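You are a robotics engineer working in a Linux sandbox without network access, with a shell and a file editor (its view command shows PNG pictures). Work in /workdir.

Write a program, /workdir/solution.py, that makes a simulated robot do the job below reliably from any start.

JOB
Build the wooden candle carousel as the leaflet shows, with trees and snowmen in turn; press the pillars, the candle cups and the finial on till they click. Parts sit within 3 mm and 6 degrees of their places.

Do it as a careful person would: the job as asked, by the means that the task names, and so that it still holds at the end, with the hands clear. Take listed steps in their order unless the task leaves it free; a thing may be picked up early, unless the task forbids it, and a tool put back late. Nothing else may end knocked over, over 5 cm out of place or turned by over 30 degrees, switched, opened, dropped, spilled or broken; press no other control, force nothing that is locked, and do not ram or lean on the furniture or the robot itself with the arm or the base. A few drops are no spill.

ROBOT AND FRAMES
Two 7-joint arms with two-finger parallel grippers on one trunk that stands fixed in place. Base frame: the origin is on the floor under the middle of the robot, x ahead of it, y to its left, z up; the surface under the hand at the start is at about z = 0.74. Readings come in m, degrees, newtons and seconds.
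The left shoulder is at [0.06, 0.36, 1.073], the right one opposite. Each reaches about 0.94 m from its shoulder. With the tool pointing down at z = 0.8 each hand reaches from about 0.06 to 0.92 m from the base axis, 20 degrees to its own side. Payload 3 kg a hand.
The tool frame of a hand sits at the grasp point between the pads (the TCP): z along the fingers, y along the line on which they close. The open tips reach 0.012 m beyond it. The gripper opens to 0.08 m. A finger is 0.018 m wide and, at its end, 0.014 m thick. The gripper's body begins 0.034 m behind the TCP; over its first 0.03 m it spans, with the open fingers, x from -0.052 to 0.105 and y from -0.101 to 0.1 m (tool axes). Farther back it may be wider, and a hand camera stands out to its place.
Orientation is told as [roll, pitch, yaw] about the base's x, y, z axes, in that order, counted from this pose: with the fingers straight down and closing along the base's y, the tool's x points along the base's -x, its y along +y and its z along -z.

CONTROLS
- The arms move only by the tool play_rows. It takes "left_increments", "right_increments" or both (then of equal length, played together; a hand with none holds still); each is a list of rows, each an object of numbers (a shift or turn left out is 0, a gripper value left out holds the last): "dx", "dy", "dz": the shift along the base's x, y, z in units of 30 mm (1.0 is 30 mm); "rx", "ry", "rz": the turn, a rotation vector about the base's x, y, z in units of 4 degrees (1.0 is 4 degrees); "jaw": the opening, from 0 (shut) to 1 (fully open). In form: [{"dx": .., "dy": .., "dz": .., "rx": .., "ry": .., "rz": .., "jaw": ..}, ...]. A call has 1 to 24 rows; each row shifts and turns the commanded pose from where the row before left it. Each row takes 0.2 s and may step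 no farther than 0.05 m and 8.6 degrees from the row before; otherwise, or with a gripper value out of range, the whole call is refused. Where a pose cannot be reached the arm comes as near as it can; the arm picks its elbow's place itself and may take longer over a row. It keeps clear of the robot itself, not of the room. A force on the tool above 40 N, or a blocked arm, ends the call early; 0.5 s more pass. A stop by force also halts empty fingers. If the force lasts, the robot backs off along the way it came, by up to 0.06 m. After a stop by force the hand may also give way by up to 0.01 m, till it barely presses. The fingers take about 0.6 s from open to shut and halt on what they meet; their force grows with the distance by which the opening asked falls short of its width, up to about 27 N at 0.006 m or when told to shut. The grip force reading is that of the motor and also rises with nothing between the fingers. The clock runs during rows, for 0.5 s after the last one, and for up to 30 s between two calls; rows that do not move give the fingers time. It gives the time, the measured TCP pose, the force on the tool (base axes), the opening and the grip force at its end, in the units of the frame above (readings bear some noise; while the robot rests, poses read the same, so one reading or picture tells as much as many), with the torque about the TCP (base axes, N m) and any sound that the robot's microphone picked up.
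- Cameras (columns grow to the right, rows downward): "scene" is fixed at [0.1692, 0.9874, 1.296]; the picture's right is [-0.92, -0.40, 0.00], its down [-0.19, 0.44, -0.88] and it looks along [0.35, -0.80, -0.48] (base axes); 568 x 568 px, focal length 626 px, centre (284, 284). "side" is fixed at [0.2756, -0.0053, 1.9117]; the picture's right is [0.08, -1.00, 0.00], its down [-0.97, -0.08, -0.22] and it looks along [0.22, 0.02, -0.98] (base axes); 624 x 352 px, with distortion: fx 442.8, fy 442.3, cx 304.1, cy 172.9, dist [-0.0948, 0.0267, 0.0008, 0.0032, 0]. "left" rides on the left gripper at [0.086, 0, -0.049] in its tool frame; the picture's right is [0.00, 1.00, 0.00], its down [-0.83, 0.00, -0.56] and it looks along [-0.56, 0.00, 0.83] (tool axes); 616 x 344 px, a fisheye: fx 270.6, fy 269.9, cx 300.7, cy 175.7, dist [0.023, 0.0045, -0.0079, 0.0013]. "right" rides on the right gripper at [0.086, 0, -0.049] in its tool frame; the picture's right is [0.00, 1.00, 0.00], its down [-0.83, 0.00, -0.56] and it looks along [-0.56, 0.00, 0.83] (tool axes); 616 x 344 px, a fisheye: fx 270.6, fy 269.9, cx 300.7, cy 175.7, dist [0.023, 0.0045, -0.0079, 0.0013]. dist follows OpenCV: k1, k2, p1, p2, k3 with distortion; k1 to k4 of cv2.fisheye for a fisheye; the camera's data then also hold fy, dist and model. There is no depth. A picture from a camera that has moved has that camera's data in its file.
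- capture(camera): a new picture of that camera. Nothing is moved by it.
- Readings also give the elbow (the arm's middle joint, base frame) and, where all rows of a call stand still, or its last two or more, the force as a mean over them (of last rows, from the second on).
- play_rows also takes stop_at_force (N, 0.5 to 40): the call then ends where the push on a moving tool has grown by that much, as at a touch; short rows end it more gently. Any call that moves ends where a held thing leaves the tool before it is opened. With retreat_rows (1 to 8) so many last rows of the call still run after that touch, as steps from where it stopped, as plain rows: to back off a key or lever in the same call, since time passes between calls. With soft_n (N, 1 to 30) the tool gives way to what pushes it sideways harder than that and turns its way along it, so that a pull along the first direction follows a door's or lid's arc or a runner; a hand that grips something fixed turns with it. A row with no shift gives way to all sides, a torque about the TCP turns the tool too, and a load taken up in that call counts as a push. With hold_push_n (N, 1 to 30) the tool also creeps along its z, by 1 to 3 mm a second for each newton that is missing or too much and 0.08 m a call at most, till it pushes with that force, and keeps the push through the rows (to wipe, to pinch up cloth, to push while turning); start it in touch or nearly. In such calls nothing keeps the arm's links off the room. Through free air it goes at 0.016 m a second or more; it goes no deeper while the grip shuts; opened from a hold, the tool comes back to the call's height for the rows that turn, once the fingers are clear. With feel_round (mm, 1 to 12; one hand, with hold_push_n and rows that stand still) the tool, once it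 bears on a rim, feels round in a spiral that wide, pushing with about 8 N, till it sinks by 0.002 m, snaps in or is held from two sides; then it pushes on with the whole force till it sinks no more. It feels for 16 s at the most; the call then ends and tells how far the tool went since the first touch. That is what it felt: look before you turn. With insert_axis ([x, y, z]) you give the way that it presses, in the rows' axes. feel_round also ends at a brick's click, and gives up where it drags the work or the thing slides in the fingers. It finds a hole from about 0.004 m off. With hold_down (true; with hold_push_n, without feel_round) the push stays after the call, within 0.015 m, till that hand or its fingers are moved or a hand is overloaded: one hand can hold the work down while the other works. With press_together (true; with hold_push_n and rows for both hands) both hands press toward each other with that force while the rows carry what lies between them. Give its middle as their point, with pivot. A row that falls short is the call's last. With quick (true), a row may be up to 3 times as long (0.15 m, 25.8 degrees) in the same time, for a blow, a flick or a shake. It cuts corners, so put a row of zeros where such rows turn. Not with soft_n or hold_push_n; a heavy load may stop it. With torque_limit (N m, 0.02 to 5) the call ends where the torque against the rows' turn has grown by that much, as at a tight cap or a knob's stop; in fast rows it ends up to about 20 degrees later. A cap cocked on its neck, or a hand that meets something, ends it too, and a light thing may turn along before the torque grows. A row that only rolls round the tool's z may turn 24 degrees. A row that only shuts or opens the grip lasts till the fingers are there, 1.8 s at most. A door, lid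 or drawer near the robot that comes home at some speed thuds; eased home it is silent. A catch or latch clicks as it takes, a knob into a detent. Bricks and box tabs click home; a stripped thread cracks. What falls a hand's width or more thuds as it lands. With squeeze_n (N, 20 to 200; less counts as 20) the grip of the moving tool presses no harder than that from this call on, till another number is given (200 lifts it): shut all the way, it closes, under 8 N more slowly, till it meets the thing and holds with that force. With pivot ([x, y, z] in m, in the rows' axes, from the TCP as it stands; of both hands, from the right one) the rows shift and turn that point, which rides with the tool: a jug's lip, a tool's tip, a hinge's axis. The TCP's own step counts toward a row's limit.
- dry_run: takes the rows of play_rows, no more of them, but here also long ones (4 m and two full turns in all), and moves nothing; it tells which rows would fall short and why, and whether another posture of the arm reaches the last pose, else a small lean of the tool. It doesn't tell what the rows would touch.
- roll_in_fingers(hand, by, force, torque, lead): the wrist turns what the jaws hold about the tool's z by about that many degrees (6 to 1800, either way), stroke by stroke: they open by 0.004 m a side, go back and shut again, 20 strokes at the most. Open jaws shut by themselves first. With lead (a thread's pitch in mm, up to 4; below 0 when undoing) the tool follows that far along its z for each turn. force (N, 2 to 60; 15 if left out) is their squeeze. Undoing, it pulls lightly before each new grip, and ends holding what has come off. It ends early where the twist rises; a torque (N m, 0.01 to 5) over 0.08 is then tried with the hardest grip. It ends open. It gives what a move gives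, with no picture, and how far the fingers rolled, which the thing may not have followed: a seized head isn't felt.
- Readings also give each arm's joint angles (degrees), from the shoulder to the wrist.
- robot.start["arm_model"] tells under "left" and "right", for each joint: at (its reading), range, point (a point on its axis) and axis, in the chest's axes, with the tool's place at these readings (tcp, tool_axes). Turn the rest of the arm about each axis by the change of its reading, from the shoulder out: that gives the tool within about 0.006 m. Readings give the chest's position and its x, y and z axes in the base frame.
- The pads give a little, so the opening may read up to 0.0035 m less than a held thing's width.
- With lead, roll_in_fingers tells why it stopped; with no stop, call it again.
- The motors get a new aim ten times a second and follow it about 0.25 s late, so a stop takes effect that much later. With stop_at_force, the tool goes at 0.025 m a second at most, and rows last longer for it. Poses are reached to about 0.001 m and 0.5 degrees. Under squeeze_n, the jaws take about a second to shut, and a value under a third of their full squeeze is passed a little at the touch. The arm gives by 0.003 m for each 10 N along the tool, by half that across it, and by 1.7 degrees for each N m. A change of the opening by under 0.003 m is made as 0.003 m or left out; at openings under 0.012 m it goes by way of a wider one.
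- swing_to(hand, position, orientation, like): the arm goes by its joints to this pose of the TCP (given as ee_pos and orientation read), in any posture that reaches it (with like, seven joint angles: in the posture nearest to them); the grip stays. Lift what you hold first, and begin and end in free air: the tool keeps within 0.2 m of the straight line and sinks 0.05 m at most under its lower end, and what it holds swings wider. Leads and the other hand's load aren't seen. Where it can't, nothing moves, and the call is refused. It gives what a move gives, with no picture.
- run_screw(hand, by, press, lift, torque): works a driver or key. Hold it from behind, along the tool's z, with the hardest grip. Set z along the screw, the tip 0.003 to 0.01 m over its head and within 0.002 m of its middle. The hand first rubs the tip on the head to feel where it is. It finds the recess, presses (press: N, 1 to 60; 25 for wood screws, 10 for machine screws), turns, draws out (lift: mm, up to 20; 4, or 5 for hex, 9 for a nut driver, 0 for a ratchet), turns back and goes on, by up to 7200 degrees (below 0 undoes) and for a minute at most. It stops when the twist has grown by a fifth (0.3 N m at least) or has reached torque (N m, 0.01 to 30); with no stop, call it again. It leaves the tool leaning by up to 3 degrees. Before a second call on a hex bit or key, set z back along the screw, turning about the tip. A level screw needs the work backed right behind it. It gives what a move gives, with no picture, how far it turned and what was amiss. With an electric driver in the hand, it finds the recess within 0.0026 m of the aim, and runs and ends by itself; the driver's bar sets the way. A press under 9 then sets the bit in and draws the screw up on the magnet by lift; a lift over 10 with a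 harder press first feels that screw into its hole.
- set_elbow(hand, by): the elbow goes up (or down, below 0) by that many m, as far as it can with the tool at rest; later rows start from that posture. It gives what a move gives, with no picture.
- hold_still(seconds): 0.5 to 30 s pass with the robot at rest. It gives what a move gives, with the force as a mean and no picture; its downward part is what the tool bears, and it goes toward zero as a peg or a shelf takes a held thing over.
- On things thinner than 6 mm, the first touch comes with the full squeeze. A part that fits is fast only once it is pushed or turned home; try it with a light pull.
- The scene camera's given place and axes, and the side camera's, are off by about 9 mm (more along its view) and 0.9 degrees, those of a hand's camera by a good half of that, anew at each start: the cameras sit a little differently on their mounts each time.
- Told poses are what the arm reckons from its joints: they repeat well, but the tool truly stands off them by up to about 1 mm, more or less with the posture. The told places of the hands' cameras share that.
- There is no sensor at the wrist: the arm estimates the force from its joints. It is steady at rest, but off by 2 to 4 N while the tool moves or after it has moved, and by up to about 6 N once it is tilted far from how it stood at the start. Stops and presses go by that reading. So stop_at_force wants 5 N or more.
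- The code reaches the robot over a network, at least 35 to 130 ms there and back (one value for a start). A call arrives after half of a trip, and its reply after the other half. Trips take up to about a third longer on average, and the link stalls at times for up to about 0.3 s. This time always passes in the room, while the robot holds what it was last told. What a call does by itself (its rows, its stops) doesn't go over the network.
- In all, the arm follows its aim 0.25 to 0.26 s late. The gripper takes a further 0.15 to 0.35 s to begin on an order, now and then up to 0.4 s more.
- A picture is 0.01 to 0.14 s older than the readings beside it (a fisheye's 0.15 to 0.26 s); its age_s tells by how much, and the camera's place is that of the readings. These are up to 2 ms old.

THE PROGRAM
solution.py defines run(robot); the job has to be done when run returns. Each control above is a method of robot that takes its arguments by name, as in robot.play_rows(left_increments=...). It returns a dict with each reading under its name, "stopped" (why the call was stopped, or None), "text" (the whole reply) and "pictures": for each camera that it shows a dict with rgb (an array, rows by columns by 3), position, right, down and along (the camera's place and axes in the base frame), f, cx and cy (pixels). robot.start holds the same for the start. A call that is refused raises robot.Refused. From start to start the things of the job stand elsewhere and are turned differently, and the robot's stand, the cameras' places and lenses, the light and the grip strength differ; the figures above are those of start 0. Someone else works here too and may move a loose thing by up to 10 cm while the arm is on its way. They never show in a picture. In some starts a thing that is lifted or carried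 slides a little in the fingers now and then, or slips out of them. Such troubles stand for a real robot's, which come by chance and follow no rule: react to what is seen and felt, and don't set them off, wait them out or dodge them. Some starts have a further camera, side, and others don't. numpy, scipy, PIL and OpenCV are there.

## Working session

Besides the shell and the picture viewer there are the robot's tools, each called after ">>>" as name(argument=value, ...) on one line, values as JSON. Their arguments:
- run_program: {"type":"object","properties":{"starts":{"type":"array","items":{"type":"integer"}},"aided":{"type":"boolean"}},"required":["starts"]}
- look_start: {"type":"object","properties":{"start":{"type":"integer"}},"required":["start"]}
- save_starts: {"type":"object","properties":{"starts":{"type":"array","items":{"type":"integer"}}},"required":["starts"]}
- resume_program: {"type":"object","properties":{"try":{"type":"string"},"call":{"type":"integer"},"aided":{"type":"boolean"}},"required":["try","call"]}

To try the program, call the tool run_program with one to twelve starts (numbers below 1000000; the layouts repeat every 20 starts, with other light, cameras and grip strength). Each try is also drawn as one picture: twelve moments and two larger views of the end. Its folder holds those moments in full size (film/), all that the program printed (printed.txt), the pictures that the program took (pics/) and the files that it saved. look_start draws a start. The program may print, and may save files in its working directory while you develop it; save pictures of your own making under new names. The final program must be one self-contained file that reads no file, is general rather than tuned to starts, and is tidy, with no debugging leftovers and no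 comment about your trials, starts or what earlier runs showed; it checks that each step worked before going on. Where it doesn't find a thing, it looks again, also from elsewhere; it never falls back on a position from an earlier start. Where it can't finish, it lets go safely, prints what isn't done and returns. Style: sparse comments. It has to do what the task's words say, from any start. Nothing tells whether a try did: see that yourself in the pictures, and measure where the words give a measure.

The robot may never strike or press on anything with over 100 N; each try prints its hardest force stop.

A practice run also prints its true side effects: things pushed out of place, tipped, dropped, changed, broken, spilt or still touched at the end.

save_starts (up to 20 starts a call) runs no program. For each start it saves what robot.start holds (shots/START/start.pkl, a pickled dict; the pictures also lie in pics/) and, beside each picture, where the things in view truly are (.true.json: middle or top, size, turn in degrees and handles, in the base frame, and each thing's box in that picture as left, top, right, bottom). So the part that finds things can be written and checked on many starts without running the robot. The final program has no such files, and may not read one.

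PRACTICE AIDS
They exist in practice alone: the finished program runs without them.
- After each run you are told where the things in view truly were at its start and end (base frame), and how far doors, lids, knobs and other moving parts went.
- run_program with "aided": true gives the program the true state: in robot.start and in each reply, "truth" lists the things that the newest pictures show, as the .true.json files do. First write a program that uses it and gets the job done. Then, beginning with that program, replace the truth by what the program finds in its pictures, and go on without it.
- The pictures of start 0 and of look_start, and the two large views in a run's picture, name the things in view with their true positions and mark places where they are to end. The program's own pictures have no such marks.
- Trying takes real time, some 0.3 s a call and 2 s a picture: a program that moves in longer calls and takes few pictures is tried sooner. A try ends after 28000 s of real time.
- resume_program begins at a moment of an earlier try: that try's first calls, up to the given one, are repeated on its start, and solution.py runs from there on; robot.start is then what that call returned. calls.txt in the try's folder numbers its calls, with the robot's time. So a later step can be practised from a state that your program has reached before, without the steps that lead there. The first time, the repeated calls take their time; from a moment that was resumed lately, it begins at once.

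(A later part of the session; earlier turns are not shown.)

View /workdir/v/a.jpg

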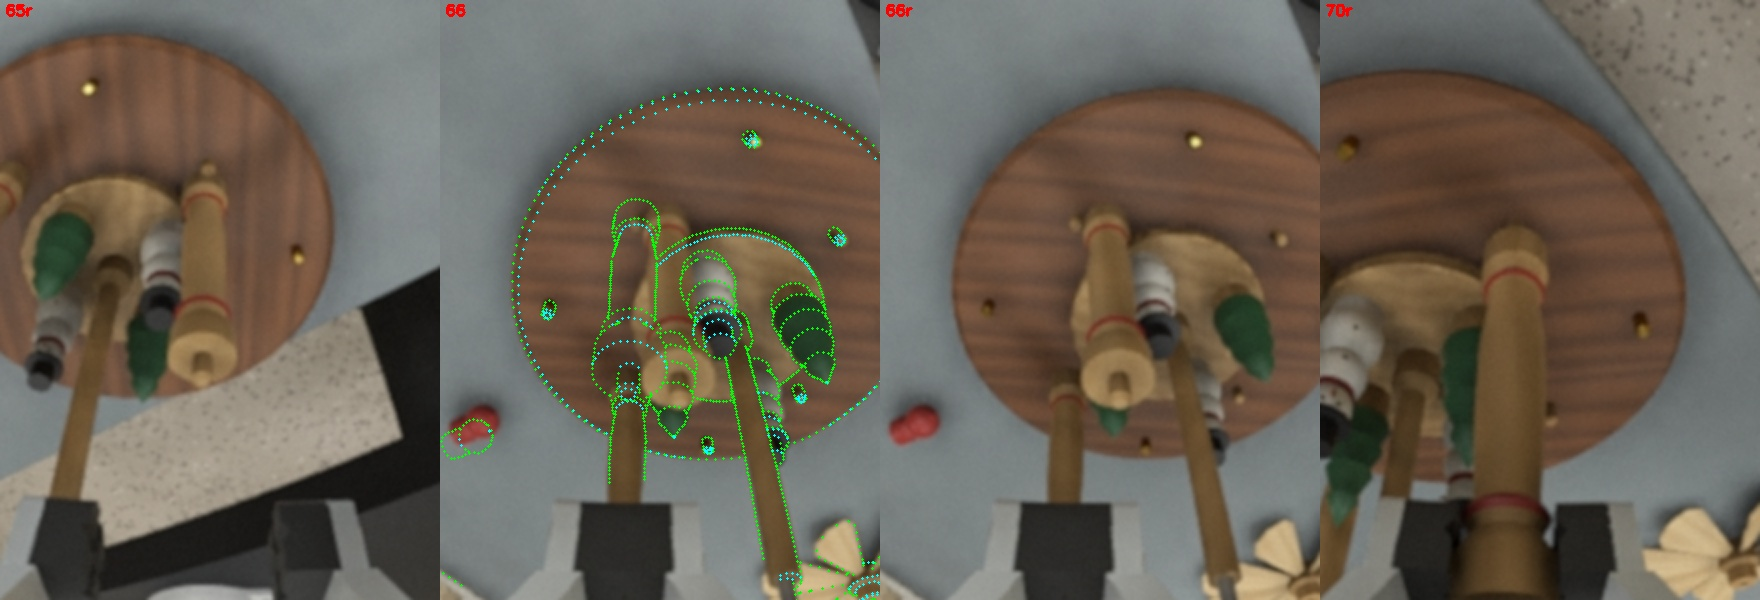

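```bash
cd /workdir && wc -l src/*.py && cat src/a_head.py src/b_shapes.py
```

```text
   43 src/a_head.py
  298 src/b_shapes.py
  361 src/c_vision.py
  291 src/d_arm.py
  200 src/e_plan.py
  707 src/f_job.py
 1900 total
"""Builds the wooden candle carousel with two arms and their hand cameras."""
import itertools
from collections import namedtuple

import cv2
import numpy as np
from scipy.ndimage import uniform_filter
from scipy.optimize import linear_sum_assignment
from scipy.spatial.transform import Rotation

MM = 0.001
EYE = np.eye(3)
UP = EYE[2]


def unit(v):
    return v / (np.linalg.norm(v, axis=-1, keepdims=True) + 1e-12)


def heading(degrees):
    return np.array([np.cos(np.radians(degrees)), np.sin(np.radians(degrees)), 0.0])


def bearing(v):
    return float(np.degrees(np.arctan2(v[1], v[0])))


def wrap(angle, period=360.0):
    return (angle + period / 2) % period - period / 2


def turn(vector):
    return Rotation.from_rotvec(vector).as_matrix()


def spin(degrees):
    return turn(UP * np.radians(degrees))


def apart(a, b):
    return float(np.hypot(a[0] - b[0], a[1] - b[1]))


# ---------------------------------------------------------------- shapes (mm)

TABLE, WOOD, WALNUT, BRASS, RED, GREEN, WHITE, BLACK = range(8)


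class Lathe:
    """A turned body: (radius, height[, colour]) from the middle of its foot round to its top."""

    def __init__(self, colour, points, at=(0, 0, 0)):
        points = [(0, points[0][1])] + list(points) + [(0, points[-1][1])]
        self.colours = np.array([p[2] if len(p) > 2 else colour for p in points[1:]])
        self.profile = np.array([p[:2] for p in points], float) * MM
        self.at = np.array(at, float) * MM
        step = np.diff(self.profile, axis=0)
        self.lengths = np.linalg.norm(step, axis=1)
        self.normals = unit(step[:, ::-1] * (1, -1))
        self.radius = self.profile[:, 0].max()
        self.low, self.high = self.profile[:, 1].min(), self.profile[:, 1].max()
        self.girth = np.full(int((self.high - self.low) / (0.1 * MM)) + 3, -1.0)
        for a, b in zip(self.profile, self.profile[1:]):
            r, z = np.linspace(a, b, 2 + int(abs(b[1] - a[1]) / (0.05 * MM))).T
            np.maximum.at(self.girth, self._level(z), r)

    def _level(self, z):
        return np.clip(((z - self.low) / (0.1 * MM) + 1).astype(int), 0, len(self.girth) - 1)

    def hides(self, points, eye):
        centre = self.at + UP * (self.low + self.high) / 2
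        size = np.hypot(self.radius, (self.high - self.low) / 2)
        rays = unit(eye - points)
        middle = ((centre - points) * rays).sum(1)
        half = size ** 2 - ((centre - points) ** 2).sum(1) + middle ** 2
        half = np.sqrt(np.maximum(half, 0))
        near = np.flatnonzero((half > 0) & (middle + half > MM))
        hidden = np.zeros(len(points), bool)
        first = np.maximum(middle[near] - half[near], 0.8 * MM)
        t = first[:, None] + (middle[near] + half[near] - first)[:, None] * np.linspace(0, 1, 40) ** 1.4
        q = (points[near] - self.at)[:, None] + rays[near, None] * t[..., None]
        hidden[near] = (np.hypot(q[..., 0], q[..., 1]) < self.girth[self._level(q[..., 2])] - 0.15 * MM).any(1)
        return hidden

    def outline(self, eye, step):
        """Rows of point, tangent, outward normal and colour along the edges that face the eye."""
        eye = eye - self.at
        rho, toward = np.hypot(eye[0], eye[1]) + 1e-9, np.arctan2(eye[1], eye[0])
        slope = self.normals[:, 0] * rho
        lead = self.normals[:, 1] * eye[2] - (self.normals * self.profile[:-1]).sum(1)
        rows = []
        for j, (n, (r, z)) in enumerate(zip(self.normals, self.profile)):
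            if slope[j] > abs(lead[j]):
                count = max(1, int(self.lengths[j] / step))
                rz = self.profile[j] + np.outer((np.arange(count) + 0.5) / count, self.profile[j + 1] - self.profile[j])
                for angle in np.arccos(-lead[j] / slope[j]) * np.array([1, -1]):
                    rows.append(np.c_[rz, np.tile([angle, 0, *n, self.colours[j]], (count, 1))])
            if j and r > 0:
                count = max(8, int(2 * np.pi * r / step))
                angle = (np.arange(count) + 0.5) / count * 2 * np.pi
                before, after = (slope[k] * np.cos(angle) + lead[k] > 0 for k in (j - 1, j))
                m = self.normals[j - 1]
                rim = (before != after) & (m[0] * n[1] > m[1] * n[0])
                crease = before & after & (m @ n < 0.8 or self.colours[j] != self.colours[j - 1])
                colour = np.where(after, self.colours[j], self.colours[j - 1])
                colour = np.where(rim, colour, -1)
                rows.append(np.c_[np.tile([r, z], (count, 1)), angle, np.tile([1, *unit(m + n)], (count, 1)),
                                  colour][rim | crease])
        r, z, angle, ring, nr, nz, colour = np.vstack(rows).T
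        c, s = np.cos(angle + toward), np.sin(angle + toward)
        tangent = np.where(ring[:, None] > 0, np.c_[-s, c, 0 * c], np.c_[-nz * c, -nz * s, nr])
        return np.c_[self.at + np.c_[r * c, r * s, z], tangent, nr * c, nr * s, nz, colour]


class Plate:
    """A thin flat convex piece, given by its corners; sides picks the edges that show."""

    def __init__(self, colour, corners, sides=slice(None)):
        self.colour, self.corners, self.sides = colour, np.array(corners, float) * MM, sides

    def hides(self, points, eye):
        a = self.corners
        normal = unit(np.cross(a[1] - a[0], a[2] - a[0]))
        rays = unit(eye - points)
        t = (a[0] - points) @ normal / (rays @ normal + 1e-12)
        inward = np.cross(normal, np.roll(a, -1, 0) - a)
        inside = ((points + rays * t[:, None]) @ inward.T > (a * inward).sum(1)).all(1)
        return inside & (t > 2 * MM) & (t < np.linalg.norm(eye - points, axis=1))

    def outline(self, eye, step):
        rows = []
        for a, b in list(zip(self.corners, np.roll(self.corners, -1, 0)))[self.sides]:
            count = max(1, int(np.linalg.norm(b - a) / step / 2))
            along, out = unit(b - a), a - self.corners.mean(0)
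            out = unit(out - along * (out @ along))
            points = a + np.outer((np.arange(count) + 0.5) / count, b - a)
            rows.append(np.c_[points, np.tile([*along, *out, self.colour], (count, 1))])
        return np.vstack(rows)


def ball(centre, radius, low, high, colour):
    angles = np.linspace(np.arcsin((low - centre) / radius), np.arcsin((high - centre) / radius), 7)
    return [(radius * np.cos(a), centre + radius * np.sin(a), colour) for a in angles]


def peg(colour, radius, height, at):
    return Lathe(colour, [(radius, 0), (radius, height - 1), (radius - 1, height)], at)


def ring(radius, z, count=8, phase=0.0):
    return np.array([radius * heading(phase + 360 * k / count) + z * UP for k in range(count)])


def stem(low, high, count=4):
    return np.outer(np.linspace(low, high, count), UP)


def globe(centre, radius, count):
    z = 1 - (2 * np.arange(count) + 1) / count
    a = 2.399963 * np.arange(count)
    return (np.array(centre) + radius * np.c_[np.sqrt(1 - z * z) * np.cos(a), np.sqrt(1 - z * z) * np.sin(a), z]) * MM


def blade(angle):
    side = [(17, 4.8), (85, 20), (96, 14), (100, 0), (96, -14), (85, -20), (17, -4.8)]
    return Plate(WOOD, np.array([(r, 0.92 * w, 11.4 + 0.39 * w) for r, w in side]) @ spin(angle).T, slice(6))


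def slab(x, y, z):
    return np.array([(x[0], y[0], z), (x[1], y[0], z), (x[1], y[1], z), (x[0], y[1], z)], float)


def board(across, up):
    return np.array([(0.5 * v, u, 4 + 0.866 * v) for u in across for v in up])


class Shape:
    """pieces give the edges; marks are (colour, weight, points) by which the thing is spotted."""

    def __init__(self, count, pieces, marks, radius, height, period=0):
        self.count, self.pieces, self.period = count, pieces, period
        self.marks = [(colour, weight, np.array(points, float) * MM) for colour, weight, points in marks]
        self.radius, self.height = radius * MM, height * MM


BASE_TOP, DISC_TOP, SHOULDER = 21.3, 8, 115.1
CUP_RING, PILLAR_RING, FIGURE_RING = 88, 66, 32
RACK_SLOTS = np.array([(x, y, 7.3) for x in (-32, 32) for y in (-90, -30, 30, 90)]) * MM

SHAPES = {
    'base': Shape(
        1, [Lathe(WALNUT, [(108, BASE_TOP - 10), (108, BASE_TOP - 4), (104, BASE_TOP)]),
            Lathe(BRASS, [(12, 0), (12, 3), (2.5, 3), (2.5, 20), (1.5, 21)], (0, 0, BASE_TOP))]
        + [peg(BRASS, 2.75, 9.5, p) for p in ring(CUP_RING, BASE_TOP, 4)]
        + [peg(WOOD, 2.75, 10, p) for p in ring(PILLAR_RING, BASE_TOP, 4, 45)],
        [(WALNUT, 0.7, ring(98, 21, 20)), (WALNUT, 0.3, ring(60, 21)), (WALNUT, -0.7, ring(120, 15, 20))],
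        108, 43, period=90),
    'turntable': Shape(
        1, [Lathe(WOOD, [(47, 0), (47, DISC_TOP)]),
            Lathe(WOOD, [(8.75, DISC_TOP), (8.75, 21.5), (5, 27), (5, 147), (2.4, 147), (2.4, 189.5, BLACK),
                         (1.4, 190.5, BLACK)])]
        + [peg(WOOD, 2.8, 10, p) for p in ring(FIGURE_RING, DISC_TOP, 4)],
        [(WOOD, 0.7, ring(39, 8, 12)), (WOOD, 0.3, stem(20, 100)), (WOOD, -0.7, ring(57, 6, 12))],
        47, 191, period=90),
    'tree': Shape(
        2, [Lathe(GREEN, [(10.1, 0, WOOD), (10.1, 14.8, WOOD), (12.4, 14.8), (8.8, 26.6), (11.4, 26.6), (6.4, 38.5),
                          (9.4, 38.5), (3.8, 50.7), (6.1, 50.7), (0.2, 62.4)])],
        [(GREEN, 1, stem(22, 50))], 12.4, 62.4),
    'snowman': Shape(
        2, [Lathe(WHITE, [(10.1, 0), *ball(13.8, 11.9, 7.5, 23.4, WHITE), *ball(30.5, 9.8, 24, 37.7, WHITE),
                          (7.5, 37.9, RED), (7.5, 41.7, RED), (7.8, 44.2), (7, 47.6), (5, 50.2), (9, 50.2, BLACK),
                          (9, 51.4, BLACK), (5.4, 51.4, BLACK), (5.4, 60.6, BLACK)])],
        [(BLACK, 0.6, stem(52, 58, 3)), (WHITE, 0.6, stem(8, 28)), (BLACK, -0.5, ring(22, 55))], 11.9, 60.6),
    'pillar': Shape(
        4, [Lathe(WOOD, [(10, 0), (10, 13.7), (6.8, 18.1), (6.9, 19.5), (8.9, 22, RED), (6.9, 23.4, RED), (8.5, 45.5),
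                         (7, 94.3), (8.8, 96, RED), (7.1, 98.5, RED), (7.1, 100.2), (10, 105.6), (10, SHOULDER),
                         (2.9, SHOULDER), (2.9, 123.6), (1.9, 124.6)])],
        [(WOOD, 1, stem(8, 112, 9)), (WOOD, -0.7, ring(20, 110))], 10, 124.6),
    'cup': Shape(
        4, [Lathe(BRASS, [(3, 9), (3, 0), (11, 0), (11, 12), (16, 14.8), (10.5, 15), (10.5, 27.7), (8.5, 27.7),
                          (7.3, 26.4), (7.3, 15)])],
        [(BRASS, 0.4, stem(5, 22, 3)), (BRASS, 0.6, ring(9, 15, 6)), (BRASS, -0.7, ring(27, 14))], 16, 27.7),
    'candle': Shape(
        4, [Lathe(RED, [(6.9, 0), (6.9, 55.9), (5, 59.7), (2.5, 62.7), (0.5, 62.7), (0.5, 67, WHITE)])],
        [(RED, 1, stem(18, 55, 5))], 6.9, 67),
    'frame': Shape(
        1, [Lathe(WALNUT, [(17, 0), (17, 20), (15, 22), (6, 22), (6, 10)])]
        + [Lathe(WALNUT, [(11, 0), (11, 7), (3.75, 7), (3.75, 3)], p) for p in ring(PILLAR_RING, 0, 4)]
        + [Plate(WALNUT, slab((16, 57), (-7, 7), z) @ spin(a).T, slice(0, 4, 2))
           for a in range(0, 360, 90) for z in (0, 7)],
        [(WALNUT, 0.2, ring(11, 20, 4)), (WALNUT, 0.8, np.vstack([ring(r, 5, 4) for r in (30, 45, 58, 73)])),
         (WALNUT, -0.8, ring(50, 5, 4, 45))], 77, 22, period=90),
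    'fan': Shape(
        1, [Lathe(WOOD, [(12, 0), (17, 4), (17, 18.1), (12, 21.3), (12, 33), (10.8, 34.2), (2.8, 34.2), (2.8, 25)])]
        + [blade(a) for a in range(0, 360, 45)],
        [(WOOD, 0.2, ring(9, 25, 4)), (WOOD, 0.8, np.vstack([ring(r, 12) for r in (45, 70, 88)])),
         (WOOD, -0.8, ring(85, 12, 8, 22.5))], 100, 34.2, period=45),
    'finial': Shape(
        1, [Lathe(RED, [(8.8, 0), (8.8, 11), *ball(22.8, 10.8, 14.4, 33.3, RED), (0.2, 35.3)])],
        [(RED, 1, stem(4, 29)), (RED, -0.7, [(0, 0, -9), (0, 0, 44)])], 10.8, 35.3),
    'rack': Shape(
        1, [Plate(WOOD, slab((-55.5, 55.5), (-120, 120), z)) for z in (0, 7)]
        + [Plate(WOOD, slab((-49.5, -14), (-120, 120), 19))],
        [(WOOD, 1, [(x, y, 8) for x in (-46, 0, 46) for y in (-112, -60, 0, 60, 112)]),
         (WOOD, -0.4, [(x, y, 8) for x in (-68, 68) for y in (-112, -60, 0, 60, 112)]),
         (WOOD, -0.4, [(x, y, 8) for x in (-46, 0, 46) for y in (-131, 131)])], 132, 20, period=360),
    'leaflet': Shape(
        1, [Plate(WHITE, board((-210, 210), (0, 302))[[0, 1, 3, 2]])],
        [(WHITE, 0.6, board(np.linspace(-200, 200, 11), (8,))), (WHITE, 0.4, board((-202, 202), (50, 100, 150))),
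         (WHITE, -0.5, [(-14, y, 0) for y in range(-200, 201, 40)]), (WHITE, -0.5, board((-226, 226), (8, 30)))],
        210, 266, period=360),
}


class Thing:
    """A shape at a pose: pos is the middle of its foot, rot turns its own axes into the base frame's."""

    def __init__(self, kind, pos, rot=EYE):
        self.kind, self.shape = kind, SHAPES[kind]
        self.pos, self.rot = np.array(pos, float), np.array(rot, float)
        self.seated = self.fast = self.sure = False

    @property
    def axis(self):
        return self.rot[:, 2]

    @property
    def yaw(self):
        return bearing(self.rot[:, 0])

    @property
    def middle(self):
        return self.pos + self.axis * self.shape.height / 2

    @property
    def tip(self):
        return float(np.degrees(np.arccos(np.clip(self.axis[2], -1, 1))))

    @property
    def standing(self):
        return self.axis[2] > 0.9

    @property
    def upright(self):
        return self.axis[2] > 0.9999

    def world(self, points):
        return self.pos + np.asarray(points) @ self.rot.T

    def local(self, points):
        return (np.asarray(points) - self.pos) @ self.rot

    def copy(self):
        return Thing(self.kind, self.pos, self.rot)

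    def move(self, shift, rot=EYE, pivot=0.0):
        self.pos = pivot + rot @ (self.pos - pivot) + shift
        self.rot = Rotation.from_matrix(rot @ self.rot).as_matrix()

    def posts(self):
        """Upright cylinders (x, y, radius, top) that enclose it."""
        if self.kind == 'leaflet':
            rows = [(*p, 6) for p in board(range(-208, 209, 8), range(10, 314, 8))]
        elif self.kind == 'rack':
            rows = [(x, y, 20, 20) for x in (-37, -12, 12, 37) for y in range(-104, 105, 16)]
        elif self.kind == 'frame':
            rows = [(0, 0, 22, 17)] + [(*p, 7 + r // 15) for r in (26, 36, 46, 56, 66) for p in ring(r, 7, 4)]
        elif self.kind == 'fan':
            rows = [(0, 0, 20, 101), (0, 0, 34, 12)]
        elif self.standing:
            rows = [(*p.at[:2] / MM, (p.at[2] + z) / MM, r / MM) for p in self.shape.pieces
                    for i, (r, z) in enumerate(p.profile)
                    if not any(q >= r - 0.3 * MM and (w > z or w == z and j > i) for j, (q, w) in enumerate(p.profile))]
        else:
            rows = [(0, 0, (p.low + i * 0.1 * MM) / MM, p.girth[max(i - 40, 0):i + 41].max() / MM)
                    for p in self.shape.pieces if not p.at[:2].any() for i in range(1, len(p.girth) + 38, 80)]
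        rows = np.array(rows, float) * MM
        at = self.world(rows[:, :3])
        return np.c_[at[:, :2], rows[:, 3], at[:, 2] + rows[:, 3] * (not self.standing)]

    def envelope(self):
        """Points all over it."""
        points = []
        for p in self.shape.pieces:
            if isinstance(p, Lathe):
                points += [p.at + ring(r, z, 6 + int(r / 0.002)) for r, z in p.profile]
            else:
                points.append(p.outline(UP, 0.004)[:, :3])
        return self.world(np.vstack(points))

    def hides(self, points, eye):
        hidden = np.zeros(len(points), bool)
        rays, middle = unit(points - eye), self.middle - eye
        size = np.hypot(self.shape.radius, self.shape.height / 2) + 0.1 * (self.kind == 'leaflet')
        near = np.flatnonzero(middle @ middle - (rays @ middle) ** 2 < size ** 2)
        if len(near):
            for piece in self.shape.pieces:
                hidden[near] |= piece.hides(self.local(points[near]), self.local(eye))
        return hidden
```

```bash
cd /workdir && cat src/c_vision.py
```

```text
# ---------------------------------------------------------------- seeing

# Mean and spread of each colour as log(r/g), log(g/b), log(g), relative to the table's.
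COLOURS = [
    (TABLE, (0, 0, -0.02), (0.018, 0.018, 0.1)),
    (TABLE, (0.02, 0.015, -0.3), (0.03, 0.03, 0.2)),
    (WOOD, (0.33, 0.46, -0.45), (0.05, 0.05, 0.25)),
    (WOOD, (0.25, 0.38, -0.02), (0.035, 0.04, 0.15)),
    (WOOD, (0.15, 0.28, 0.24), (0.05, 0.045, 0.12)),
    (WALNUT, (0.35, 0.26, -0.46), (0.04, 0.04, 0.18)),
    (WALNUT, (0.45, 0.33, -1.1), (0.07, 0.06, 0.3)),
    (BRASS, (0.38, 1.17, -0.75), (0.07, 0.2, 0.3)),
    (BRASS, (0.28, 0.82, -0.3), (0.05, 0.1, 0.25)),
    (BRASS, (0.1, 0.6, 0.3), (0.08, 0.15, 0.25)),
    (RED, (1.15, 0.13, -1.3), (0.12, 0.06, 0.3)),
    (RED, (0.85, 0.08, -0.75), (0.14, 0.05, 0.25)),
    (GREEN, (-0.38, 0.34, -0.6), (0.09, 0.06, 0.28)),
    (WHITE, (0.08, 0.07, 0.05), (0.03, 0.022, 0.2)),
    (WHITE, (0.05, 0.05, 0.3), (0.03, 0.025, 0.1)),
    (BLACK, (0.05, 0.0, -0.85), (0.03, 0.03, 0.28)),
]
FINGER = np.array([(x, y, z) for x in (-10, 10) for y, z in ((0, 12), (14, 12), (0, -7), (20, -8), (16, -36), (36, -36))]) * MM


def sample(image, uv, border=0.0):
    flat = uv.reshape(-1, 2).astype(np.float32)
    padded = np.pad(flat, ((0, -len(flat) % 1024 or 1024), (0, 0))).reshape(-1, 1024, 2)
    values = cv2.remap(image, padded, None, cv2.INTER_LINEAR, borderValue=border)
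    return values.reshape(-1, *image.shape[2:])[:len(flat)].reshape(*uv.shape[:-1], *image.shape[2:])


class Mount:
    """How a hand camera sits off its told place: a shift and a turn in its own axes."""

    def __init__(self):
        self.error = np.zeros(6)
        self.known = False


class View:
    def __init__(self, picture, mount, tcp, tool, width, table):
        self.rgb, self.mount = picture['rgb'], mount
        self.told = np.array(picture['position'], float)
        u, _, vt = np.linalg.svd(np.array([picture['right'], picture['down'], picture['along']], float))
        self.told_axes = u @ vt
        self.focal = np.array([picture['f'], picture['fy']])
        self.centre = np.array([picture['cx'], picture['cy']])
        self.dist = picture['dist']
        self.tcp, self.tool, self.width = tcp, tool, width
        self.arm_error = np.zeros(3)
        self.place()
        self.mask_fingers()
        self._classify(table)

    def place(self):
        self.eye = self.told + self.mount.error[:3] @ self.told_axes + self.arm_error
        self.axes = turn(self.mount.error[3:]) @ self.told_axes

    def project(self, points):
        c = (points - self.eye) @ self.axes.T
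        r = np.hypot(c[..., 0], c[..., 1]) + 1e-12
        angle = np.minimum(np.arctan2(r, c[..., 2]), 1.45)
        t, k = angle * angle, self.dist
        scale = angle * (1 + t * (k[0] + t * (k[1] + t * (k[2] + t * k[3])))) / r
        return self.centre + self.focal * c[..., :2] * scale[..., None]

    def mask_fingers(self):
        rows, columns = self.rgb.shape[:2]
        mask = np.zeros((rows, columns), np.uint8)
        for side in (1, -1):
            corners = self.tcp + ((FINGER + (0, self.width / 2, 0)) * (1, side, 1)) @ self.tool.T
            cv2.fillConvexPoly(mask, cv2.convexHull(self.project(corners).round().astype(np.int32)), 1)
        margin = 5 if self.mount.known else 41
        v, u = np.indices(mask.shape)
        self.clear = ((cv2.dilate(mask, np.ones((margin, margin), np.uint8)) == 0) & (v > 2) & (v < rows - 3)
                      & (np.hypot(u - self.centre[0], v - self.centre[1]) < 295)).astype(np.float32)

    def _classify(self, table):
        smooth = cv2.GaussianBlur(self.rgb.astype(np.float32), (0, 0), 0.6)
        log = np.log(smooth + 6)
        tone = np.dstack([log[..., 0] - log[..., 1], log[..., 1] - log[..., 2], log[..., 1]])
        uv = self.project(grid(0.008) + UP * table)
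        spots = sample(tone, uv[sample(self.clear, uv) > 0.99])
        spots = spots[(spots[:, 2] > 3.6) & (np.abs(spots[:, :2]) < 0.3).all(1)]
        warmth = spots[:, 0] + spots[:, 1]
        reference = np.median(spots[warmth < np.percentile(warmth, 10) + 0.07], axis=0)
        tone -= reference
        odds = np.zeros((8, *tone.shape[:2]), np.float32)
        for colour, mean, spread in COLOURS:
            far = (((tone - np.float32(mean)) / np.float32(spread)) ** 2).sum(2)
            odds[colour] += (1 + far / 6) ** -4.5 / np.prod(spread)
        odds[WHITE] += 1e6 * (smooth.min(2) > 246) * (reference[2] < 5.52)
        self.colours = odds / (odds.sum(0) + 0.1)
        r, g, b = np.moveaxis(smooth, 2, 0) * np.float32(150 / np.exp(reference[2]))
        self.contrast = np.dstack([(r + g + b) / 3, r - g, (r + g) / 2 - b])

    def edges(self, uv, out, colour, reach):
        """How far the likeliest edge lies from uv along out (px), and its weight."""
        t = np.arange(-reach - 2.5, reach + 0.51, 0.25)
        line = uv[:, None] + out[:, None] * t[:, None]
        along = (out[:, ::-1] * (1, -1))[:, None]
        tone = sum(sample(self.contrast, line[:, 8:] + along * k) for k in (-0.7, 0, 0.7)) / 3
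        step = np.linalg.norm(tone[:, 4:] - tone[:, :-4], axis=2)
        inside = np.full(step.shape, 0.4, np.float32)
        for c in np.unique(colour[colour >= 0]):
            inside[colour == c] = sample(self.colours[c], line[colour == c, 2:-10])
        t = t[10:-2]
        peak = np.zeros(step.shape, bool)
        peak[:, 1:-1] = (step[:, 1:-1] >= step[:, 2:]) & (step[:, 1:-1] >= step[:, :-2])
        merit = np.sqrt(step) * peak * (0.5 + inside) * np.exp(-0.5 * (t / reach) ** 2)
        i, k = np.clip(merit.argmax(1), 1, len(t) - 2), np.arange(len(uv))
        a, b, c = step[k, i - 1], step[k, i], step[k, i + 1]
        offset = t[i] + 0.25 * np.clip(0.5 * (a - c) / np.minimum(a - 2 * b + c, -1e-6), -1, 1)
        return offset, np.clip((b - 2) / 12, 0, 1) * (merit.max(1) > 0)


def grid(step, low=(0.2, -0.62), high=(1.0, 0.8)):
    x, y = np.meshgrid(np.arange(low[0], high[0], step), np.arange(low[1], high[1], step), indexing='ij')
    return np.stack([x, y, 0 * x], -1)


def square(centre, size):
    return centre[:2] - size, centre[:2] + size


def votes(views, points, colour):
    """The share of that colour at the points, over the views that show them."""
    total, seen = np.zeros(points.shape[:-1]), np.zeros(points.shape[:-1])
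    for view in views:
        uv = view.project(points)
        weight = sample(view.clear, uv) / (((points - view.eye) ** 2).sum(-1) + 0.01)
        total += weight * sample(view.colours[colour], uv)
        seen += weight
    return total / (seen + 0.5)


def likeness(views, shape, places, rot):
    return sum(weight * votes(views, places[..., None, :] + points @ rot.T, colour).mean(-1)
               for colour, weight, points in shape.marks)


def visible_edges(view, things, others):
    rows = []
    for thing in things:
        eye = thing.local(view.eye)
        step = max(np.linalg.norm(thing.middle - view.eye), 0.09) * 2.5 / view.focal[0]
        local = np.vstack([p.outline(eye, step * (2 if getattr(p, 'radius', 0) > 0.05 else 1))
                           for p in thing.shape.pieces])
        rows.append(np.c_[thing.world(local[:, :3]), local[:, 3:6] @ thing.rot.T, local[:, 6:9] @ thing.rot.T,
                          local[:, 9]])
    rows = np.vstack(rows)
    rows = rows[sample(view.clear, view.project(rows[:, :3])) > 0.99]
    for thing in [*things, *others]:
        rows = rows[~thing.hides(rows[:, :3], view.eye)]
    return rows


def refine(views, things, spread, reaches=(4, 2.5, 1.5, 1.5), others=(), pivot=None, axes=EYE, mount=None):
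    """Moves the things as one body till their edges lie on the pictures'; returns the share that does.

    spread: how far they may shift (mm) and turn (degrees) along axes.
    With mount, that is fitted too, and so is the arm's own small error in each view.
    """
    pivot = things[0].pos.copy() if pivot is None else np.array(pivot)
    spread, done = np.r_[np.array(spread[:3]) * MM, np.radians(spread[3:])], np.zeros(6)
    if mount is not None:
        leeway = np.r_[[6 * MM] * 3, [0.01] * 3, [0.6 * MM] * 3 * len(views)]
        spread, done = np.r_[spread, leeway], np.r_[done, np.hstack([mount.error] + [v.arm_error for v in views]) / leeway]
    share = 0.0
    for reach in reaches:
        blocks = []
        for view, own in zip(views, np.eye(len(views))):
            rows = visible_edges(view, things, others)
            if len(rows) < 3:
                continue
            points = rows[:, :3]
            uv = view.project(points)
            slope = np.stack([view.project(points + 1e-5 * e) - uv for e in EYE], -1) / 1e-5
            out = unit(np.einsum('nij,nj->ni', slope, rows[:, 3:6]))[:, ::-1] * (1, -1)
            gain = np.einsum('ni,nij->nj', out, slope)
            sign = np.where((gain * rows[:, 6:9]).sum(1) < 0, -1, 1)[:, None]
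            out, gain = out * sign, gain * sign
            offset, weight = view.edges(uv, out, rows[:, 9].astype(int), reach)
            block = [offset, weight, rows[:, 9] >= 0, gain @ axes, np.cross(points - pivot, gain) @ axes]
            if mount is not None:
                block += [-gain @ view.told_axes.T, np.cross(points - view.eye, gain) @ view.axes.T, np.kron(own, -gain)]
            blocks.append(np.column_stack(block))
        if sum(map(len, blocks)) < 12:
            return 0.0
        data = np.vstack(blocks)
        offset, weight, rim, slope = data[:, 0], data[:, 1], data[:, 2] > 0, data[:, 3:] * spread
        weight = weight * np.where(rim, 1, 0.5)
        change = np.zeros(len(spread))
        for scale in np.geomspace(reach, max(reach / 4, 0.4), 10):
            w = weight / (1 + ((slope @ change - offset) / scale) ** 2) / 0.8 ** 2
            change = np.linalg.solve(slope.T @ (slope * w[:, None]) + np.eye(len(spread)), slope.T @ (w * offset) - done)
        share = float(np.mean(((np.abs(slope @ change - offset) < 0.9) & (weight > 0.15))[rim])) if rim.any() else 0.0
        done += change
        change *= spread
        for thing in things:
            thing.move(axes @ change[:3], turn(axes @ change[3:6]), pivot)
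        pivot += axes @ change[:3]
        if mount is not None:
            mount.error += change[6:12]
            for view, error in zip(views, change[12:].reshape(-1, 3)):
                view.arm_error += error
                view.place()
    return share


def overlaps(thing, others):
    mine = thing.posts()
    for other in others:
        theirs = other.posts()
        gaps = np.linalg.norm(mine[:, None, :2] - theirs[:, :2], axis=2) - mine[:, None, 2] - theirs[:, 2]
        if gaps.min() < -6 * MM and thing.pos[2] < theirs[gaps.min(0) < -6 * MM, 3].max() - 14 * MM:
            return True
    return False


def clashes(a, b):
    """Whether two poses of a kind can only be one and the same thing."""
    cores = [t.world(stem(0.2, 0.8, 9) * t.shape.height) for t in (a, b)]
    return np.linalg.norm(cores[0][:, None] - cores[1], axis=2).min() < 1.2 * a.shape.radius


def best_yaw(views, thing):
    """Turns a disc with pegs to where its pegs show."""
    pegs = np.array([p.at + UP * z * MM for p in thing.shape.pieces if p.at[:2].any() for z in (4, 7)])
    scores = []
    for yaw in range(0, 90, 2):
        points = thing.pos + pegs @ spin(yaw).T
        score = 0.0
        for view in views:
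            side = unit(np.cross(points - view.eye, UP)) * 6 * MM
            uv = view.project(np.array([points, points + side, points - side]))
            tone = sample(view.contrast, uv)
            both = np.sqrt(np.maximum(((tone[0] - tone[1]) * (tone[0] - tone[2])).sum(1), 0))
            score += (np.minimum(both, 30) * sample(view.clear, uv).min(0)).sum()
        scores.append(score)
    thing.rot = spin(2 * np.argmax(scores))


def candidates(views, kind, relief, rests, area):
    """Likely poses of a kind on the free part of the table, best first."""
    shape = SHAPES[kind]
    cell = 8 * MM if shape.radius > 0.04 else 4 * MM
    places = grid(cell, *area).reshape(-1, 3)
    places = places[relief.heights(places, 2) == 0]
    colour, _, points = shape.marks[0]
    key = points.mean(0)
    found = []
    for tip, lift in rests:
        tipped = turn([0, np.radians(tip), 0])
        period = 360 if 0 < tip < 180 else shape.period * (kind not in ('base', 'turntable'))
        yaws = range(-24, 25, 3) if kind == 'leaflet' else np.arange(0, period or 1, 15 if tip else 6)
        spots = places + UP * (relief.table + lift * MM + (tipped @ key)[2])
        strength = votes(views, spots, colour)
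        if kind == 'leaflet':
            strength *= votes(views, spots - (0.025, 0, 0.01), TABLE)
        order = np.argsort(-strength)[:min(int((strength > 0.25).sum()), 2500)]
        for yaw in yaws if len(order) else ():
            rot = spin(yaw) @ tipped
            feet = spots[order] - rot @ key
            scores = likeness(views, shape, feet, rot)
            found += [(scores[i], feet[i], rot) for i in np.argsort(-scores)[:300] if scores[i] > 0.2]
    return distinct(kind, found)


def tumbled(views, kind, relief, area):
    """Likely poses of a kind at any angle, on top of or against the things of the relief, best first."""
    shape = SHAPES[kind]
    cell = 6 * MM if shape.radius > 0.04 else 4 * MM
    space = grid(cell, *area)[:, :, None] + UP * (relief.table + cell * np.arange(42))[:, None]
    free = space[..., 2] > relief.heights(space, 2)
    volumes = {c: np.pad(votes(views, space, c) * free, 1) for c in {mark[0] for mark in shape.marks}}
    colour, _, points = shape.marks[0]
    strength = volumes[colour][1:-1, 1:-1, 1:-1]
    if shape.radius > 0.04:
        strength = uniform_filter(strength, 5) * free
    spots = space.reshape(-1, 3)[np.argsort(-strength.ravel())[:2500]]
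    found = []
    for axis, twist in itertools.product(unit(globe((0, 0, 0), 1, 260)), range(0, shape.period or 1, 15)):
        rot = spin(bearing(axis)) @ turn([0, np.arccos(axis[2]), 0]) @ spin(twist)
        feet, scores = spots - rot @ points.mean(0), 0
        for c, weight, marks in shape.marks:
            cells = np.round((feet[:, None] + marks @ rot.T - space[0, 0, 0]) / cell + 1).astype(int)
            scores += weight * volumes[c].ravel()[np.ravel_multi_index(cells.T, volumes[c].shape, 'clip')].mean(0)
        found += [(scores[i], feet[i], rot) for i in np.argsort(-scores)[:12] if scores[i] > 0.15]
    return distinct(kind, found)


def distinct(kind, found):
    """The best few of (score, foot, turn) that differ from each other, as things."""
    shape, kept = SHAPES[kind], []
    front = 0 if kind == 'rack' else 2
    for _, foot, rot in sorted(found, key=lambda f: -f[0]):
        thing = Thing(kind, foot, rot)
        if all(apart(thing.middle, k.middle) > min(1.3 * shape.radius, 0.04) or rot[:, front] @ k.rot[:, front] < 0.7
               for k in kept):
            kept.append(thing)
            if len(kept) >= 6 + 2 * shape.count:
                break
    return kept


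def likely_turns(views, disc, load):
    """How far a disc may have turned, going by its pegs and by the colours of its load."""
    if disc.kind == 'fan':
        return [0, -15, 15]
    bare = disc.copy()
    best_yaw(views, bare)
    angles = np.arange(-42, 43, 3) if disc.kind == 'base' else np.arange(0, 360, 8)
    scores = [sum(likeness(views, t.shape, disc.pos + (t.pos - disc.pos) @ spin(a).T[None], EYE)[0] for t in load)
              for a in angles]
    return [0, wrap(bare.yaw - disc.yaw, 90)] + list(angles[np.argsort(scores)[-3:]]) * bool(load)


def find_turn(views, things, angles, others, riders=()):
    """Turns the things about the first one's axis to where they fit best, trying each of the angles."""
    old, fits = things[0].copy(), []
    for angle in angles:
        copies = [t.copy() for t in things]
        for copy in copies:
            copy.move(0, spin(angle), old.pos)
        share = refine(views, copies, (0.6, 0.6, 0.3, 0, 0, 4), (5, 3, 2, 1.5), [*others, *riders])
        fits.append((share - 0.03 * bool(angle), copies[0]))
    best = max(fits, key=lambda f: f[0])[1]
    note('turn', wrap(best.yaw - old.yaw), [f[0] for f in fits], best)
    for thing in [*things, *riders]:
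        thing.move(best.pos - old.pos, best.rot @ old.rot.T, old.pos)


def confirm(views, thing, others, shift=3):
    """Fits the thing to the pictures; returns how well edges and colours then agree (0 to 1)."""
    wide = thing.shape.radius > 0.04 or shift > 3 and not thing.upright
    reaches = (9, 6, 4, 2.5, 1.5, 1.5) if wide else (4, 2.5, 1.5, 1.5)
    if thing.kind in ('base', 'turntable') and thing.upright and shift > 3:
        refine(views, [thing], (shift, shift, 0.7, 0, 0, 0), reaches[:4], others)
        best_yaw(views, thing)
    slack = (0.7, 0, 0, 3 * bool(thing.shape.period)) if thing.upright else (shift / 3, shift, shift, 8)
    share = refine(views, [thing], (shift, shift, *slack), reaches, others, thing.middle)
    return share * agreement(views, thing, others)


def agreement(views, thing, others):
    """The share of the thing's open marks that show their colour."""
    total = seen = 0.0
    for view in views:
        for colour, weight, points in thing.shape.marks:
            if weight > 0:
                points = thing.world(points)
                uv = view.project(points)
                shown = sample(view.clear, uv) / (((points - view.eye) ** 2).sum(-1) + 0.01)
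                for other in others:
                    shown[other.hides(points, view.eye)] = 0
                total += weight * (shown * sample(view.colours[colour], uv)).mean()
                seen += weight * shown.mean()
    return total / (seen + 0.3)
```

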